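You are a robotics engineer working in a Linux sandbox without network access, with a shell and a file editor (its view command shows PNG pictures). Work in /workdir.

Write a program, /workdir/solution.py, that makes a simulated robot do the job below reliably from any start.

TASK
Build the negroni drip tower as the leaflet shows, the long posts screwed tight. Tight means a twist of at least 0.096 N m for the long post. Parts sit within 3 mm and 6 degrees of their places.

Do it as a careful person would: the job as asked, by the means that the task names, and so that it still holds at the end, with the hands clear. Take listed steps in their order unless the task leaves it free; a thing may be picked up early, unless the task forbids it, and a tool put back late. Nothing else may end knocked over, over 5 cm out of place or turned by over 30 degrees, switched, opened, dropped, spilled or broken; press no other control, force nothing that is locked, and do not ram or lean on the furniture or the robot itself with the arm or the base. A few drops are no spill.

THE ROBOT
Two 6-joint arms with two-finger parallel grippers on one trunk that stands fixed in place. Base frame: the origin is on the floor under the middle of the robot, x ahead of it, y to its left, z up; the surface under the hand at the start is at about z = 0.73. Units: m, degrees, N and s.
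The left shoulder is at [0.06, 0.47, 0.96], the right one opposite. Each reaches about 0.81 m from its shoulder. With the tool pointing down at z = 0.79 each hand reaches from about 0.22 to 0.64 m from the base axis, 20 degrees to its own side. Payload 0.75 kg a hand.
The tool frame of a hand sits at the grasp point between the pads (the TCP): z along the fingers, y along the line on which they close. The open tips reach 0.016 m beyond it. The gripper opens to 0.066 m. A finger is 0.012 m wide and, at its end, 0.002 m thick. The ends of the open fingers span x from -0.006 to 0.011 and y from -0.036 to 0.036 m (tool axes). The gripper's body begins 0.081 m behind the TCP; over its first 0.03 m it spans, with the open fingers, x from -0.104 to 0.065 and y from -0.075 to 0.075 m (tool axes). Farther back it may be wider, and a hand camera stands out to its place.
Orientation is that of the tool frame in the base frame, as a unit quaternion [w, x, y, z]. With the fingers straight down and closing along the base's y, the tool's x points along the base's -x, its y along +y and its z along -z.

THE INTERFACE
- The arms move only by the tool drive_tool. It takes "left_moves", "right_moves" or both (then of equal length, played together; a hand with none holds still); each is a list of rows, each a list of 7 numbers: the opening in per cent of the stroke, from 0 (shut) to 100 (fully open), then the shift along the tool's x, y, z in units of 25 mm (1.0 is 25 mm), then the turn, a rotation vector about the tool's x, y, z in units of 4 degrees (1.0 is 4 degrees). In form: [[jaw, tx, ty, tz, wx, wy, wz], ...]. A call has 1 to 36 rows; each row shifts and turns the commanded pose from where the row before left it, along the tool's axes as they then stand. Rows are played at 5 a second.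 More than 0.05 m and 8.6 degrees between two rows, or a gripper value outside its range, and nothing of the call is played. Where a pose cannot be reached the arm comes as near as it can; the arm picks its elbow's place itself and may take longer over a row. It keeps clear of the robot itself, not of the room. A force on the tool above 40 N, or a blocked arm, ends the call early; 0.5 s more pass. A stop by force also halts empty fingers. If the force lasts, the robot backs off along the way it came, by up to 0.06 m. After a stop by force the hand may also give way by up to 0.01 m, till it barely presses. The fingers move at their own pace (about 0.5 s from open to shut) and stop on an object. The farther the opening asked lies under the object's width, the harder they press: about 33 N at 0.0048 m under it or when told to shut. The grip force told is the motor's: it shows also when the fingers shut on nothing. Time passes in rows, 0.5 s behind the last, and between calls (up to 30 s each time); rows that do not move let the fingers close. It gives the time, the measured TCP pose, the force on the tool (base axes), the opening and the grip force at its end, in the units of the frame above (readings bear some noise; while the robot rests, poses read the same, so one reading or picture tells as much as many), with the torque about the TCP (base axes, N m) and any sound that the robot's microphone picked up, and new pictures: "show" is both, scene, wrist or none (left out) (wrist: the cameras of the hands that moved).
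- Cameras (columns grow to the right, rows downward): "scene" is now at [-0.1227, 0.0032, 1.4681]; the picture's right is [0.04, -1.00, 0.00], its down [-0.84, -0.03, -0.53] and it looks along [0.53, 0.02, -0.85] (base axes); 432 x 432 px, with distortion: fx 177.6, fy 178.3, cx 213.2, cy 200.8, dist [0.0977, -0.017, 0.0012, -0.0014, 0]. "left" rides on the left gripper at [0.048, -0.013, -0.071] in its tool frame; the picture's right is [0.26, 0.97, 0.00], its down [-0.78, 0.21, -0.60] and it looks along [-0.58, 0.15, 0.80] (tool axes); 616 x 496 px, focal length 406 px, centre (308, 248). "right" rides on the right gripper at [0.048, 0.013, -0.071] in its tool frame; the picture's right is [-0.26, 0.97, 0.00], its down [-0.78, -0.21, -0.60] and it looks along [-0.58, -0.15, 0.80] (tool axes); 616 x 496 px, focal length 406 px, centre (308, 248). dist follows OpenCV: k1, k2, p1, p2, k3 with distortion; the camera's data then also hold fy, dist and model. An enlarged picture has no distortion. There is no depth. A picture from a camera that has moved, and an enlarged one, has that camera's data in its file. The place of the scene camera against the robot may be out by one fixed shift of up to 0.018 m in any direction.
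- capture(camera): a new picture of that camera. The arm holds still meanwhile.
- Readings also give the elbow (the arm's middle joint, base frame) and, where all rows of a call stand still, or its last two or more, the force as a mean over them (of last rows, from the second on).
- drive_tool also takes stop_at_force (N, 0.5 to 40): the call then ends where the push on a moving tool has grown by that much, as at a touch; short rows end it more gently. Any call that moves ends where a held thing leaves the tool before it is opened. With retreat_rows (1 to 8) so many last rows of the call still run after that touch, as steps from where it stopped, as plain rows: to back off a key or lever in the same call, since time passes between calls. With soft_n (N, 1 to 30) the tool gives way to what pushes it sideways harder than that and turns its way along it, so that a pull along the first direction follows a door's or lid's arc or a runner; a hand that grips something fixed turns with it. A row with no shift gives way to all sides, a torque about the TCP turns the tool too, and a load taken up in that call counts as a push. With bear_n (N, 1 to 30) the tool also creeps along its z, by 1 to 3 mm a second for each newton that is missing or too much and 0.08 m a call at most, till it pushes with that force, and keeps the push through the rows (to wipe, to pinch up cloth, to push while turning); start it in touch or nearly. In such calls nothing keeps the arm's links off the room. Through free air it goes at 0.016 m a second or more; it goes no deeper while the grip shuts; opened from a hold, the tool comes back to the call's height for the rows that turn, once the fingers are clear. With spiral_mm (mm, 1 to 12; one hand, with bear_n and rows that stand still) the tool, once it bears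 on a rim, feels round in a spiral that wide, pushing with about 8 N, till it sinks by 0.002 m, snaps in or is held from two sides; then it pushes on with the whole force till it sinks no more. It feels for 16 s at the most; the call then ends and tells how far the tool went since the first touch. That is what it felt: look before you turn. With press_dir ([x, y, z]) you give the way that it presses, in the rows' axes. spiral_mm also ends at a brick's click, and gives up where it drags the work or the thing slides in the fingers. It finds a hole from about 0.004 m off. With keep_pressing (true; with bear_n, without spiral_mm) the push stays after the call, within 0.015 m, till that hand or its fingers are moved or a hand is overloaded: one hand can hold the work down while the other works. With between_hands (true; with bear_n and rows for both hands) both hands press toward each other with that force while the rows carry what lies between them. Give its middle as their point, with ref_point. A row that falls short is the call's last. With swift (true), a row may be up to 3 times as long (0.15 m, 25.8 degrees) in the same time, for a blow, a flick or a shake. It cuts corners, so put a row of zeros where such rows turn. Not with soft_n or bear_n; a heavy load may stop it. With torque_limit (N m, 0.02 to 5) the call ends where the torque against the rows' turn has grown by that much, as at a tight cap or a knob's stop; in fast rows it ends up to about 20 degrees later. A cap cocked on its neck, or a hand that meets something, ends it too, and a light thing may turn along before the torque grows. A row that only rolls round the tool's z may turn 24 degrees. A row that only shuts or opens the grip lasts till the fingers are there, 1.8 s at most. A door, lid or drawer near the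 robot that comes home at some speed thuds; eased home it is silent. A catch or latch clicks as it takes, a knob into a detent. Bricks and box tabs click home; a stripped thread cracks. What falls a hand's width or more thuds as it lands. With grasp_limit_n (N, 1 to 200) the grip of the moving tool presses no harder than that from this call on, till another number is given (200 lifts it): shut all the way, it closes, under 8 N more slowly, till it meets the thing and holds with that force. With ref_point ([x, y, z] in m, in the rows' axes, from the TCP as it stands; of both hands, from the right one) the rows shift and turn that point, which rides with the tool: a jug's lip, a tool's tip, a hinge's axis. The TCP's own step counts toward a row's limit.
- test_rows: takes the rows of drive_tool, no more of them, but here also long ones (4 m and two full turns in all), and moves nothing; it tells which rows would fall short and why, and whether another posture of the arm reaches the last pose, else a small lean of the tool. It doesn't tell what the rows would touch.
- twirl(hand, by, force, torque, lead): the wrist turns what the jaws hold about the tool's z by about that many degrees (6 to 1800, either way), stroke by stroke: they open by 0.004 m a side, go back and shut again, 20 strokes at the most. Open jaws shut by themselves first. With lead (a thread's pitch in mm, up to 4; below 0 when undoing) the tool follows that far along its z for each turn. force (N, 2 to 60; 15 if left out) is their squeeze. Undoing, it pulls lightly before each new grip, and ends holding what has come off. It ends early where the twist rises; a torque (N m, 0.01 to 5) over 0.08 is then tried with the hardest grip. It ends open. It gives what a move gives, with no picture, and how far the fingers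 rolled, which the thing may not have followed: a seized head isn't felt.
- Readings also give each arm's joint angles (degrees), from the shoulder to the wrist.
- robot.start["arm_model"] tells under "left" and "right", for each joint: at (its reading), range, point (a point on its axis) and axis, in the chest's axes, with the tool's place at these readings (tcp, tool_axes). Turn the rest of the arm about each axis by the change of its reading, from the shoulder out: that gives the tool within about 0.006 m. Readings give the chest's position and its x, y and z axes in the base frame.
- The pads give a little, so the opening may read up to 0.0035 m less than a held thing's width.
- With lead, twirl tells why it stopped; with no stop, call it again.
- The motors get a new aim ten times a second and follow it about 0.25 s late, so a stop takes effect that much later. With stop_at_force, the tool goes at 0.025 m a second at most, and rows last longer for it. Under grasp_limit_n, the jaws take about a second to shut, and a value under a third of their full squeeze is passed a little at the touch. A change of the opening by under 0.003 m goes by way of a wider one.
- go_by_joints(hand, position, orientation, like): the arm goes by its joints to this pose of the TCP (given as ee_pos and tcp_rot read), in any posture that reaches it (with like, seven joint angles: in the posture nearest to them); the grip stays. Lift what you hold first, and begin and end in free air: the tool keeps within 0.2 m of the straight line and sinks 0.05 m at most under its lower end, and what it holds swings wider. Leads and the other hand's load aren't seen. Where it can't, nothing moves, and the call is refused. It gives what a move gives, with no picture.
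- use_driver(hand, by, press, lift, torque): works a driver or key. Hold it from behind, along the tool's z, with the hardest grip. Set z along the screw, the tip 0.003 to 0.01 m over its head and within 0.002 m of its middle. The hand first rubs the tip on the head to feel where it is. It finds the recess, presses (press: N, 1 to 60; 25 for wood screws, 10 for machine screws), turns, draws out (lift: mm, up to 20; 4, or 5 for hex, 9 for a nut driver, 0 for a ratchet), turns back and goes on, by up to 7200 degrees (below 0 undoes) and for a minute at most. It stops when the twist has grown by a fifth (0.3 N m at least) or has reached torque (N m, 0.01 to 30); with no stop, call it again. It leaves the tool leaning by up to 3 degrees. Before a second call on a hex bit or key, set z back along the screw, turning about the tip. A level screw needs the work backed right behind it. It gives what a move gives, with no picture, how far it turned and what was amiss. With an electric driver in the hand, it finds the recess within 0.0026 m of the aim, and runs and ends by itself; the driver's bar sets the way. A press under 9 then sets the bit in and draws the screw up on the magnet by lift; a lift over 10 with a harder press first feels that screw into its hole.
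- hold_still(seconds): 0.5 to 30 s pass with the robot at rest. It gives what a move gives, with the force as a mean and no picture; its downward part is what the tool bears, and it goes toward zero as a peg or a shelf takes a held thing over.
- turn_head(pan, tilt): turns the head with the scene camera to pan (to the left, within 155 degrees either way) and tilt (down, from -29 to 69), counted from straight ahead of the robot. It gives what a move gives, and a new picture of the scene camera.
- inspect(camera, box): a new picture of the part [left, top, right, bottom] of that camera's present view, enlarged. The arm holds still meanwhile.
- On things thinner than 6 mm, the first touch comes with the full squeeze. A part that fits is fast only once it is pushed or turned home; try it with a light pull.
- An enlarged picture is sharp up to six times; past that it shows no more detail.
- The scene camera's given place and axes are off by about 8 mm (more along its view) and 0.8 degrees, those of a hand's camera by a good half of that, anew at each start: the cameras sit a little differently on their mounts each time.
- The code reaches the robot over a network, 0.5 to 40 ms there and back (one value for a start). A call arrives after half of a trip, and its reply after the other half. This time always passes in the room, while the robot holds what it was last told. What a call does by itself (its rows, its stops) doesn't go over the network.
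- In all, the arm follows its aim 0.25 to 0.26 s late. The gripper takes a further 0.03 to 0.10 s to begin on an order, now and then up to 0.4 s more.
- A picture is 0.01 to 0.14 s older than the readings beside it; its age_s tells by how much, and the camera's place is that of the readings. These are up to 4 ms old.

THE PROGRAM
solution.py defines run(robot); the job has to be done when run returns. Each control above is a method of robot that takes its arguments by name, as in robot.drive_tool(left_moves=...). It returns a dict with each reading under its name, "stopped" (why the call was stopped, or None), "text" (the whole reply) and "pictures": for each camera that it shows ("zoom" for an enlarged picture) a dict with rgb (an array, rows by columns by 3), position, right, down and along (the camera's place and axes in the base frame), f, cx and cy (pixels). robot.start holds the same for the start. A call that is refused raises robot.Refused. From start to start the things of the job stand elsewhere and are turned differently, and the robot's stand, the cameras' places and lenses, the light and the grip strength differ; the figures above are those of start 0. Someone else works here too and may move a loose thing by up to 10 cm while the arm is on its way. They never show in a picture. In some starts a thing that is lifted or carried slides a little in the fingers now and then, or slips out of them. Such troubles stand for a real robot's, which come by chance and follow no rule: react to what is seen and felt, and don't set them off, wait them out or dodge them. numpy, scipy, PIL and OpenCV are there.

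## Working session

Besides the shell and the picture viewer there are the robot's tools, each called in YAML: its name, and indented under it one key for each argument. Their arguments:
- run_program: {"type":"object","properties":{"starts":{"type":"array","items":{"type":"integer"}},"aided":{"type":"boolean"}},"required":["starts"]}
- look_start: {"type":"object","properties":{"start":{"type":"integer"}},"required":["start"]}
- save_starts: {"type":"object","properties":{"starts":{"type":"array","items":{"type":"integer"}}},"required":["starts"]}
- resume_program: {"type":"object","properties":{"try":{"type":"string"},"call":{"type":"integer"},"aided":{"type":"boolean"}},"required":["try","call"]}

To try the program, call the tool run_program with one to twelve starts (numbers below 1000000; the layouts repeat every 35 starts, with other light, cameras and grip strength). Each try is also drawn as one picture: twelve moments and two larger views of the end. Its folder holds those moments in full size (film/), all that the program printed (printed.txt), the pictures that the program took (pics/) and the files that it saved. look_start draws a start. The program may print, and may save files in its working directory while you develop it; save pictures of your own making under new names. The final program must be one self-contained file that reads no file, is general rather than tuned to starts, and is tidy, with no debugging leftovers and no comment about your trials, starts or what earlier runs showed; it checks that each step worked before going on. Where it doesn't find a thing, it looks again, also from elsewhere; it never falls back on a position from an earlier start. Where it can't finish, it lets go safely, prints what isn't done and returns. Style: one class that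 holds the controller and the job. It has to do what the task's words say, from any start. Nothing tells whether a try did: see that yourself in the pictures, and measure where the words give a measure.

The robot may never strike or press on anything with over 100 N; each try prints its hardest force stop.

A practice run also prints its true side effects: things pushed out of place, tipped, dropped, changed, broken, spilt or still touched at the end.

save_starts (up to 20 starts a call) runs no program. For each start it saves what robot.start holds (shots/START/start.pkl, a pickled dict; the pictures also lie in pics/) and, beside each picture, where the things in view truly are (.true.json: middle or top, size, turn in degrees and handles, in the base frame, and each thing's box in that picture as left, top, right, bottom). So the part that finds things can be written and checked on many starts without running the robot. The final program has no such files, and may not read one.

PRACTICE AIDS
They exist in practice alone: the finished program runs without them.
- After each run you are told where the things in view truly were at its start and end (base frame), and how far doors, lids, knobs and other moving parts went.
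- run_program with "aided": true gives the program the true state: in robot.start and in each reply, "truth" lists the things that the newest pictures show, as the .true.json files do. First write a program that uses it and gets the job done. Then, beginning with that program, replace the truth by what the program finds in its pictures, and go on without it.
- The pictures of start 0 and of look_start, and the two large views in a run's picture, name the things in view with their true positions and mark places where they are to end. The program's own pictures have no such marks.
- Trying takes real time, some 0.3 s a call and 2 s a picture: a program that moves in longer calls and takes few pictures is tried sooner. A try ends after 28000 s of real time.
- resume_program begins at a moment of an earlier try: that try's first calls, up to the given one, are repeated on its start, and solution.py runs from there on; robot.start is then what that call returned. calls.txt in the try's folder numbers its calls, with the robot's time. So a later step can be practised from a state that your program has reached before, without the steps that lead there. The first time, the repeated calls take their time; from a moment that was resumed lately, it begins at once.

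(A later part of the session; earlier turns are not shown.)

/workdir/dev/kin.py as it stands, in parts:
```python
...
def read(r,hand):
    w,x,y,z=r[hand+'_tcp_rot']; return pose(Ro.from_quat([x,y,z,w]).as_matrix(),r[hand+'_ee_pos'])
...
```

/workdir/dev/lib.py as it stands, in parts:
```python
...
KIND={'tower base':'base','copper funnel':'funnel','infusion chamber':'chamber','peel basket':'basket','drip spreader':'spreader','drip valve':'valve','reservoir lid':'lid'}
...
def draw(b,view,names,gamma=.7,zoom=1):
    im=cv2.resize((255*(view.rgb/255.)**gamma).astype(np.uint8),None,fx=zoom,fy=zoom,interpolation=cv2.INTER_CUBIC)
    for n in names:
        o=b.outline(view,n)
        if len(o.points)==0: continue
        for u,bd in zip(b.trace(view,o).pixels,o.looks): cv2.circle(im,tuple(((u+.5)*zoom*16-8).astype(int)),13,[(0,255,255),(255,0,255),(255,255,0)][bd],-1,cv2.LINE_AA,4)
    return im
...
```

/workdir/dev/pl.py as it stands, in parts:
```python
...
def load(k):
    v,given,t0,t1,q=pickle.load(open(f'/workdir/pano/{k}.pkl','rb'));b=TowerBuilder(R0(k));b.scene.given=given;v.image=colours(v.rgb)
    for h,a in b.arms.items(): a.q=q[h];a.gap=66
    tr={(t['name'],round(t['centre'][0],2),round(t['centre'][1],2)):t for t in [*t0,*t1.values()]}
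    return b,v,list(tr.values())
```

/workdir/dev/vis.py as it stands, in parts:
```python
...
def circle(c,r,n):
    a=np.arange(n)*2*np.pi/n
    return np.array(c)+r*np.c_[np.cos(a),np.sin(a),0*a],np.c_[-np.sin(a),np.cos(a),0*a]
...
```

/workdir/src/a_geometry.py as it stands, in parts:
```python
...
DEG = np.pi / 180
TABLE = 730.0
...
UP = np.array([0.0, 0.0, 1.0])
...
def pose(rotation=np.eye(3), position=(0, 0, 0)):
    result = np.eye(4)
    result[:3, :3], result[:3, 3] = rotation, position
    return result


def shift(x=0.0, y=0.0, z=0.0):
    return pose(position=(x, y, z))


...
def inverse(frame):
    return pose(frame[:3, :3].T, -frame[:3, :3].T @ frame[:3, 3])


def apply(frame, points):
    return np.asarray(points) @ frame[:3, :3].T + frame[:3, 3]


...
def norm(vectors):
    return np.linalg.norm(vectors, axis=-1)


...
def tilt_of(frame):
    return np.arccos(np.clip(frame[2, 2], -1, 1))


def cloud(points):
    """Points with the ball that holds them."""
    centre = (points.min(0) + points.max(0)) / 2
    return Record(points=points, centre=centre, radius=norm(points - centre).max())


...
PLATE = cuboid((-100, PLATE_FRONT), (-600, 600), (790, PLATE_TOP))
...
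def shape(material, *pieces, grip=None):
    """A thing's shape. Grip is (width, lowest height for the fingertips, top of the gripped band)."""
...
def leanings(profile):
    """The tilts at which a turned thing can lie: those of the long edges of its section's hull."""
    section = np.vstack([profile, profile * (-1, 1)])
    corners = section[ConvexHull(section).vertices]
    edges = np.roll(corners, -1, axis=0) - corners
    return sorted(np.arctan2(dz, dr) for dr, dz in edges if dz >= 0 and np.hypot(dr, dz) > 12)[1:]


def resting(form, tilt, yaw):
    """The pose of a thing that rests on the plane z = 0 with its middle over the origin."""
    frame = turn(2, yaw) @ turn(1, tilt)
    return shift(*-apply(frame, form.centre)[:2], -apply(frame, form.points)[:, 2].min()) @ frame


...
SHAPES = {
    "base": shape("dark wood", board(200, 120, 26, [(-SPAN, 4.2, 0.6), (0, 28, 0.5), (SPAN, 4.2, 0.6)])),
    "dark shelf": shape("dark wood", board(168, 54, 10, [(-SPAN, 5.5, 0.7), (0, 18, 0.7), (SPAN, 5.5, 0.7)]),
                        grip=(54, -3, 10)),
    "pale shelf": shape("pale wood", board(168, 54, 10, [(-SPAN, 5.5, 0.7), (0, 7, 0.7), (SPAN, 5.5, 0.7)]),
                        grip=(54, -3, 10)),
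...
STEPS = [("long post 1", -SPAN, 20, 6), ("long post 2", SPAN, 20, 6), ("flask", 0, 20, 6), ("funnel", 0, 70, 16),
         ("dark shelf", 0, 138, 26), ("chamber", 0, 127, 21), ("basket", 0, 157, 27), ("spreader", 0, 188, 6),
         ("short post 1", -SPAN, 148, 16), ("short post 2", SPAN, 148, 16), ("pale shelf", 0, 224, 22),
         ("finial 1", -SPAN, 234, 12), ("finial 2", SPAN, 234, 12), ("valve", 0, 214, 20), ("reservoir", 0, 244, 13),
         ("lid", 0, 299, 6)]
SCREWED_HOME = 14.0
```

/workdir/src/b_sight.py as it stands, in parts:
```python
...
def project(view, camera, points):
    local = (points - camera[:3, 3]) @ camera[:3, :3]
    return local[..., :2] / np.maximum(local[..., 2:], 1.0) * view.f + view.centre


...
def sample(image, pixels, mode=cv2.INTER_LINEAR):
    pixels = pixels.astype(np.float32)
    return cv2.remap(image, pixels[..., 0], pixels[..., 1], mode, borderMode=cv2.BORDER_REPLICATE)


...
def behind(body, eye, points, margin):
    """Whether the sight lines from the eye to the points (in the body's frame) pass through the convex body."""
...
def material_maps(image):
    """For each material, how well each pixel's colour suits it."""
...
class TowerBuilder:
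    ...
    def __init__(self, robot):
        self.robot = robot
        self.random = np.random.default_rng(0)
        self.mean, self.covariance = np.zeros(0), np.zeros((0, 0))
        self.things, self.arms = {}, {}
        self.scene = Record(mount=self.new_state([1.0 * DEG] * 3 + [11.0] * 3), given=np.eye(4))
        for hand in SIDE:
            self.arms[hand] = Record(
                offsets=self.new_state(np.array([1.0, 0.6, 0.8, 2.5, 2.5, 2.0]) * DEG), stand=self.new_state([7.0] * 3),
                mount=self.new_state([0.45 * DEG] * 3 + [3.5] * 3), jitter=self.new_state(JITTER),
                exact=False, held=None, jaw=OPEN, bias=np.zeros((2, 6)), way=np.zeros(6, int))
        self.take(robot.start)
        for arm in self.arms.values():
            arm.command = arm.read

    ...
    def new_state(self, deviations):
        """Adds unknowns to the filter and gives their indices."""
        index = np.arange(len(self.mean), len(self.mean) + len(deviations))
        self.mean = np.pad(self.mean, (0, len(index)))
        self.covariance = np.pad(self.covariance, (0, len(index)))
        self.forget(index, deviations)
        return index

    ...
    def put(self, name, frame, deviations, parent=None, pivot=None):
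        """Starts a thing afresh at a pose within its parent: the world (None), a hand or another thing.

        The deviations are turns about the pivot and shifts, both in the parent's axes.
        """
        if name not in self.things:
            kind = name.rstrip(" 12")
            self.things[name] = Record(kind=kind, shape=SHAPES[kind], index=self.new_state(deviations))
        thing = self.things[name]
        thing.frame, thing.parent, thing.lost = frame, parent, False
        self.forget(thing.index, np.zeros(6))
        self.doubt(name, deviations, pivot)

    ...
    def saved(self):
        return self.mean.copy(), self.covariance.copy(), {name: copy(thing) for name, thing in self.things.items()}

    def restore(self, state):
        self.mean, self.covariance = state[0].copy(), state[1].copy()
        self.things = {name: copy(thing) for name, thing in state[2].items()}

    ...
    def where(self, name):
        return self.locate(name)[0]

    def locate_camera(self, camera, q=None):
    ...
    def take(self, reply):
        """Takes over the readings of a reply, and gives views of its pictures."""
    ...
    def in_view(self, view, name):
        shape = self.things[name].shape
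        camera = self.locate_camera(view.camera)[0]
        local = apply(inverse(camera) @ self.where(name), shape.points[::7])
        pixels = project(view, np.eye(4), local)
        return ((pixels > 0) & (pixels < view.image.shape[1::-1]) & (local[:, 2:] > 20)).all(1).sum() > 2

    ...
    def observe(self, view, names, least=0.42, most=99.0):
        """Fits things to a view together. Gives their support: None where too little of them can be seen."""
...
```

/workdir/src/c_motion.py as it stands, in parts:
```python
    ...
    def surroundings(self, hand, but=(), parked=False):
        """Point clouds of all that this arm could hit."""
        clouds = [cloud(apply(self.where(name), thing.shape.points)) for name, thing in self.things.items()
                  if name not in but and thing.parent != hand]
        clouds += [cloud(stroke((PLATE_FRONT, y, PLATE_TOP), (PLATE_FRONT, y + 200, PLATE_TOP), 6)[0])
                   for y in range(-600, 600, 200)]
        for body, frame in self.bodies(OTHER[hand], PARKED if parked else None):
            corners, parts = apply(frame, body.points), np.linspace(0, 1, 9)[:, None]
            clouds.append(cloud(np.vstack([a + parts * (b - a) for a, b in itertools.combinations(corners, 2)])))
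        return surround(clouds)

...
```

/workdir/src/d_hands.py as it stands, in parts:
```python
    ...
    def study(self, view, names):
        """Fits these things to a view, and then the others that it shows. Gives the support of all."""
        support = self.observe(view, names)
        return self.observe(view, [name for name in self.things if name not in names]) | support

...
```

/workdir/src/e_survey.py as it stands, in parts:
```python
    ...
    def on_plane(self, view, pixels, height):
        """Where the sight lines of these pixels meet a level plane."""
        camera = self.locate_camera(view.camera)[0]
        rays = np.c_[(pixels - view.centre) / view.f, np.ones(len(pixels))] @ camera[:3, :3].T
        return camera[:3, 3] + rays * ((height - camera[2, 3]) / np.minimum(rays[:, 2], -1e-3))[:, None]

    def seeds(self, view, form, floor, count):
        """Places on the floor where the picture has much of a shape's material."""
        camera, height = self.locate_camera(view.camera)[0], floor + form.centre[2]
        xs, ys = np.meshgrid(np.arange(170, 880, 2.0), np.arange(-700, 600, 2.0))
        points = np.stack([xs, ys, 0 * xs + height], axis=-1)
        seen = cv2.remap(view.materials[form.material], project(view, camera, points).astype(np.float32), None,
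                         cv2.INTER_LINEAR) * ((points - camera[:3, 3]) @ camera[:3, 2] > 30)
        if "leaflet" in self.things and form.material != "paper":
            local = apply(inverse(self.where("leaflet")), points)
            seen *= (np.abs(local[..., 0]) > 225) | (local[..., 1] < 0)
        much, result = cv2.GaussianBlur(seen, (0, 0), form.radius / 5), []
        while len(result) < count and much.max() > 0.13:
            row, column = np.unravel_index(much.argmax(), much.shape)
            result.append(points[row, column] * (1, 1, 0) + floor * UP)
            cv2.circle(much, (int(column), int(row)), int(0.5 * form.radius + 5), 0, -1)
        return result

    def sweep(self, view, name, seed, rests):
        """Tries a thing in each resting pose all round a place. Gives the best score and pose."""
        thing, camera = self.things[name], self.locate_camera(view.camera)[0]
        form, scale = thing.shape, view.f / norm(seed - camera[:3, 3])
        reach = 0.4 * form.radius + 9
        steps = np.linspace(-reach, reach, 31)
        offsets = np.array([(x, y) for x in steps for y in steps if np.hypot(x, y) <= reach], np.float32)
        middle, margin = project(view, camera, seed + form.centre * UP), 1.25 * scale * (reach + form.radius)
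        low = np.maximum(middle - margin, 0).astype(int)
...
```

```bash
cd /workdir && python3 - <<'E'
p='src/e_survey.py';s=open(p).read()
i=s.index('    def seeds(');j=s.index('    def sweep(')
s=s[:i]+'''    def over_table(self, points):
        """How far points lie inside the edge of the table, as far as the scene camera shows it."""
        corners = self.on_plane(*self.table_outline, TABLE)[:, :2]
        sides = ConvexHull(corners).equations
        return -(points[..., :2] @ sides[:, :2].T + sides[:, 2]).max(-1)

    def seeds(self, view, form, floor):
        """Places on the floor where the picture has much of a shape's material."""
        camera = self.locate_camera(view.camera)[0]
        xs, ys = np.meshgrid(np.arange(160, 880, 3.0), np.arange(-720, 600, 3.0))
        points = np.stack([xs, ys, 0 * xs + floor + form.centre[2]], axis=-1)
        seen = sample(np.pad(view.materials[form.material], 1), project(view, camera, points) + 1)
        seen *= ((points - camera[:3, 3]) @ camera[:3, 2] > 30) & ((self.over_table(points) > 0) | (xs < 230))
        screens = [(PLATE, np.eye(4))] + ([] if self.things["leaflet"].lost else
                                          [(SHAPES["leaflet"].body, inverse(self.where("leaflet")))])
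        for body, back in screens:
            seen *= ~behind(body, apply(back, camera[:3, 3]), apply(back, points.reshape(-1, 3)), 6.0).reshape(xs.shape)
        much, result = cv2.GaussianBlur(seen, (0, 0), form.radius / 7), []
        while len(result) < (12 if form.glass else 5) and much.max() > 0.1:
            row, column = np.unravel_index(much.argmax(), much.shape)
            result.append(points[row, column] * (1, 1, 0) + floor * UP)
            cv2.circle(much, (int(column), int(row)), int(form.radius / (4 if form.glass else 3) + 3), 0, -1)
        return result

'''+s[j:]
s+='''
    def explain(self, view, name):
        """Wipes a found thing out of the material maps, so that nothing is found within it."""
        form = self.things[name].shape
        pixels = project(view, self.locate_camera(view.camera)[0], apply(self.where(name), form.body.points))
        outline = cv2.convexHull(np.clip(pixels, -9999, 9999).astype(np.int32))
        plain = form.material in ("pale wood", "paper", "china", "glass")
        for material in [form.material] if plain else ["dark wood", "copper", "brass", "steel"]:
            cv2.fillConvexPoly(view.materials[material], outline, 0)
            cv2.polylines(view.materials[material], [outline], True, 0, 5)

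    def nearness(self, name, frame, others):
        """The distance from a thing at this pose to the nearest of the others; below 0 where they overlap."""
        points, result = apply(frame, self.things[name].shape.points), 99.0
        for other in others:
            body, local = self.things[other].shape.body, apply(inverse(self.where(other)), points)
            result = min(result, (local @ body.planes[:, :3].T + body.planes[:, 3]).max(1).min())
        return result

    def known(self, but=()):
        return [name for name, thing in self.things.items() if not thing.lost and name not in but]

    def accept(self, view, name, frame):
        """Takes a thing as found. Where it touches another, it may lean on it or stand on it."""
        form = self.things[name].shape
        propped = form.round and self.nearness(name, frame, self.known()) < 3
        lying = 10 * DEG < tilt_of(frame) < 170 * DEG
        lean = (5 if propped or lying else 0.2) * DEG
        spin = 8 * DEG if lying or not form.round else 0
        self.put(name, frame, [lean, lean, spin, 30, 30, 9 if propped else 2 if lying else 0.2])
        self.observe(view, [name], least=0, most=2.5 + form.radius / 40)
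        self.explain(view, name)

    def find(self, view, names):
        """Looks for those of these things that are lost, and accepts the clearest finds first."""
        finds = []
        for name in {self.things[name].kind: name for name in names if self.things[name].lost}.values():
            form = self.things[name].shape
            floor = TABLE + (RAIL if name in SHELVES and not self.things[name].handled else 0)
            seeds = self.seeds(view, form, floor)
            yaws = [0] if form.round else np.arange(-126, -54, 3) if name == "leaflet" else np.arange(0, 360, 3)
            yaws = yaws[:60] if not form.round and name != "long block" else yaws
            own = [self.sweep(view, name, seed, [resting(form, 0, yaw * DEG) for yaw in yaws]) for seed in seeds]
            wanted = sum(self.things[other].lost and self.things[other].shape is form for other in names)
            if form.round and sum(score > 0.75 for score, _ in own) < wanted:
                rests = [resting(form, tilt, yaw * DEG) for tilt in leanings(form.pieces[0].profile)
                         for yaw in range(0, 360, 15 if tilt < 3 else 360)]
                own += [(0.85 * score, frame) for score, frame in (self.sweep(view, name, seed, rests) for seed in seeds)]
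            finds += [(score, form, frame) for score, frame in own if score > (0.27 if form.glass else 0.38)]
        taken = []
        for score, form, frame in sorted(finds, key=lambda entry: -entry[0]):
            name = next((name for name in names if self.things[name].lost and self.things[name].shape is form), None)
            if name and self.nearness(name, frame, taken) > -7:
                self.accept(view, name, frame)
                self.things[name].score = score
                taken.append(name)

    def find_posts(self, view):
        """Tries the posts in the rack, both ways round."""
        before, options = self.saved(), []
        for way in (1, -1):
            self.restore(before)
            for name, (x, z) in RACKED.items():
                self.put(name, self.where("rack") @ shift(way * x, 0, z), [0.3 * DEG, 0.3 * DEG, 0, 2, 2, 0.2])
            support = {name: self.observe(view, [name], least=0.6)[name] or 0.0 for name in RACKED}
            options.append((sum(support.values()), support, self.saved()))
        _, support, state = max(options, key=lambda option: option[0])
        self.restore(state)
        for name in RACKED:
            self.things[name].lost = support[name] < 0.6
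            if not self.things[name].lost:
                self.explain(view, name)

    def find_all(self, view):
        """Looks for everything that is lost in one view, from the large things to the small."""
        view.materials = material_maps(view.image)
        if view.camera == "scene":
            contours = cv2.findContours(cv2.erode((view.materials["table"] > 0.9).astype(np.uint8), np.ones((5, 5))),
                                        cv2.RETR_EXTERNAL, cv2.CHAIN_APPROX_SIMPLE)[0]
            large = np.vstack([contour for contour in contours if cv2.contourArea(contour) > 5000])
            self.table_outline = view, cv2.approxPolyDP(cv2.convexHull(large), 2, True)[:, 0]
        for name in self.known():
            if self.in_view(view, name) and name != "shelf rest":
                self.explain(view, name)
        unracked = self.things["rack"].lost
        self.find(view, ["leaflet"])
        self.find(view, ["base", *SHELVES, "rack", "long block"])
        if unracked and not self.things["rack"].lost:
            self.find_posts(view)
        for names in (["small block"], [*RACKED], ["spreader", "basket", "lid", "funnel", "valve", "finial 1", "finial 2"],
                      ["flask", "chamber", "reservoir"]):
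            self.find(view, names)
        if self.things["shelf rest"].lost and not any(self.things[name].lost for name in SHELVES):
            dark, pale = (self.where(name) for name in SHELVES)
            middle = (dark[:3, 3] + pale[:3, 3]) / 2 - RAIL * UP
            self.put("shelf rest", pose(dark[:3, :3], middle), [0, 0, 2 * DEG, 8, 8, 0.2])
            self.observe(view, ["shelf rest"], most=4)
'''
open(p,'w').write(s)
p='src/a_geometry.py';s=open(p).read()
s=s.replace("SCREWED_HOME = 14.0",'''SCREWED_HOME, RAIL = 14.0, 14.0
SHELVES = ("dark shelf", "pale shelf")
RACKED = {"long post 1": (-90, 10), "long post 2": (-30, 10), "short post 1": (30, 22), "short post 2": (90, 22)}
FIXTURES = ("leaflet", "rack", "shelf rest", "long block", "small block")''')
s=s.replace("if dz >= 0 and np.hypot(dr, dz) > 12)[1:]","if dz >= 0 and np.hypot(dr, dz) > 12 and (dz > 0 or dr < 0))")
open(p,'w').write(s)
p='src/b_sight.py';s=open(p).read()
s=s.replace('''        self.take(robot.start)
''','''        for name in ("base", *FIXTURES, *(step[0] for step in STEPS)):
            kind = name.rstrip(" 12")
            self.things[name] = Record(kind=kind, shape=SHAPES[kind], index=self.new_state(np.zeros(6)),
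                                       frame=np.eye(4), parent=None, lost=True, handled=False)
        self.table_outline = None
        self.take(robot.start)
''',1)
s=s.replace('''        if name not in self.things:
            kind = name.rstrip(" 12")
            self.things[name] = Record(kind=kind, shape=SHAPES[kind], index=self.new_state(deviations))
''','')
open(p,'w').write(s)
p='src/c_motion.py';s=open(p).read()
s=s.replace('''        clouds = [cloud(apply(self.where(name), thing.shape.points)) for name, thing in self.things.items()
                  if name not in but and thing.parent != hand]''','''        clouds = [cloud(apply(self.where(name), self.things[name].shape.points)) for name in self.known(but)
                  if self.things[name].parent != hand]''')
open(p,'w').write(s)
p='src/d_hands.py';s=open(p).read()
s=s.replace("[name for name in self.things if name not in names]","self.known(but=names)")
open(p,'w').write(s)
E
cat > dev/s2.py <<'E'
exec(open('/workdir/dev/pl.py').read())
for k in map(int,sys.argv[1:]):
    b,v,tr=load(k);t=time.time();b.find_all(v);dt=time.time()-t
    C=lambda n:apply(b.where(n),b.things[n].shape.centre*(0,0,1) if b.things[n].shape.round else b.things[n].shape.centre)
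    pairs=[]
    for x in tr:
        kd=KIND.get(x['name'],x['name']);ns=[n for n in b.known() if b.things[n].kind==kd]
        if ns: n=min(ns,key=lambda n:norm(C(n)-1e3*np.array(x['centre'])));pairs.append((n,C(n),1e3*np.array(x['centre']),x))
    A=np.array([np.r_[p[1][:2],1] for p in pairs]);B=np.array([p[2][:2] for p in pairs]);w=np.ones(len(A))
    for _ in range(9): M=np.linalg.lstsq(A*w[:,None],B*w[:,None],rcond=None)[0];e=norm(A@M-B);w=1/(1+e/2)
    bad=[f"{p[0]}:{d:.0f}mm t{tilt_of(b.where(p[0]))/DEG:.0f}/{p[3]['tilt']}" for p,d in zip(pairs,e) if d>4 or abs(tilt_of(b.where(p[0]))/DEG-p[3]['tilt'])>6]
    print(k,'%.0fs'%dt,'LOST',[n for n in b.things if b.things[n].lost],'BAD',bad,'low',{n:round(float(t.score),2) for n,t in b.things.items() if getattr(t,'score',1)<.5},flush=True)
    cv2.imwrite(f'/tmp/f{k}.png',draw(b,v,b.known())[...,::-1]);pickle.dump((b.saved(),b.table_outline[1]),open(f'/workdir/pano/f{k}.pkl','wb'))
E
export OMP_NUM_THREADS=1 OPENBLAS_NUM_THREADS=1; (python3 dev/s2.py 0 1 2 3 4 5 6 7 8 9 > /tmp/o1 2>&1 &  python3 dev/s2.py 10 11 12 13 14 15 16 17 18 19 > /tmp/o2 2>&1; wait); cat /tmp/o1 /tmp/o2
```

```text
0 18s LOST [] BAD ['valve:6mm t0/0', 'reservoir:9mm t0/0'] low {'leaflet': 0.46, 'flask': 0.35}
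1 21s LOST ['leaflet', 'spreader'] BAD ['valve:6mm t0/0', 'reservoir:27mm t91/90', 'lid:366mm t145/0'] low {'flask': 0.36, 'reservoir': 0.45}
2 22s LOST [] BAD ['reservoir:9mm t0/0'] low {'leaflet': 0.49, 'flask': 0.44}
3 21s LOST [] BAD ['valve:5mm t0/0', 'reservoir:6mm t4/4'] low {'flask': 0.35}
4 19s LOST [] BAD ['basket:262mm t87/0', 'valve:5mm t0/0'] low {'leaflet': 0.46, 'flask': 0.46, 'chamber': 0.47}
5 20s LOST [] BAD ['valve:5mm t0/0'] low {'flask': 0.37}
6 17s LOST [] BAD ['basket:106mm t79/0'] low {'leaflet': 0.45, 'flask': 0.47}
7 21s LOST [] BAD ['valve:4mm t0/0'] low {'leaflet': 0.4, 'flask': 0.39}
8 20s LOST [] BAD ['basket:313mm t88/0', 'valve:4mm t0/0', 'reservoir:16mm t90/90'] low {'leaflet': 0.41, 'flask': 0.36, 'reservoir': 0.33}
9 23s LOST [] BAD ['finial 1:39mm t0/0', 'valve:23mm t15/61'] low {'flask': 0.45, 'valve': 0.39, 'reservoir': 0.45}
10 22s LOST [] BAD ['chamber:8mm t1/0', 'basket:90mm t84/0', 'valve:4mm t0/0'] low {'leaflet': 0.42, 'flask': 0.34}
11 22s LOST [] BAD ['valve:5mm t0/0'] low {'leaflet': 0.48, 'flask': 0.34}
12 20s LOST [] BAD ['basket:4mm t96/0', 'valve:6mm t0/0'] low {'leaflet': 0.42, 'flask': 0.39}
13 19s LOST [] BAD ['valve:6mm t0/0'] low {'leaflet': 0.49, 'flask': 0.45}
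14 20s LOST [] BAD ['valve:5mm t0/0', 'reservoir:23mm t90/90'] low {'leaflet': 0.47, 'flask': 0.46, 'reservoir': 0.29}
15 19s LOST [] BAD ['valve:4mm t0/0', 'reservoir:10mm t54/53'] low {'reservoir': 0.28}
16 21s LOST ['reservoir'] BAD ['flask:328mm t125/0', 'valve:6mm t0/0'] low {'leaflet': 0.48, 'flask': 0.49}
17 20s LOST [] BAD ['chamber:6mm t1/0', 'basket:417mm t80/0'] low {'leaflet': 0.42, 'flask': 0.34}
18 19s LOST [] BAD ['valve:5mm t0/0'] low {'leaflet': 0.48}
19 19s LOST [] BAD ['valve:5mm t0/0', 'reservoir:25mm t90/90'] low {'leaflet': 0.39, 'flask': 0.35, 'reservoir': 0.47}
```

```bash
cd /workdir && ls && wc -l src/*.py dev/*.py
```

```text
__pycache__
dev
pano
pics
runs
shots
solution.py
src
start0
   406 src/a_geometry.py
   405 src/b_sight.py
   180 src/c_motion.py
   219 src/d_hands.py
   193 src/e_survey.py
    71 src/f_job.py
    41 dev/cal1.py
    47 dev/cal2.py
    47 dev/cal2b.py
    13 dev/cal3.py
    34 dev/cal4.py
    40 dev/e1.py
    20 dev/e2.py
    54 dev/e3.py
    24 dev/e4.py
    27 dev/fake.py
    32 dev/fing.py
    14 dev/fr1.py
     7 dev/fr2.py
    15 dev/fr3.py
    17 dev/grip2.py
    71 dev/hooks.py
    48 dev/kin.py
    27 dev/lib.py
     7 dev/ov.py
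    10 dev/pl.py
    17 dev/plot.py
    27 dev/pnp0.py
    24 dev/prof.py
    13 dev/s1.py
    13 dev/s2.py
     7 dev/sheet.py
    13 dev/show3.py
     7 dev/show4.py
    18 dev/t1.py
    18 dev/t2.py
    10 dev/t3.py
    23 dev/t4.py
    47 dev/vis.py
    17 dev/x1.py
    24 dev/x2.py
    17 dev/x3.py
    20 dev/x4.py
    13 dev/x5.py
    15 dev/x6.py
     4 dev/x7.py
    11 dev/x8.py
  2427 total
```

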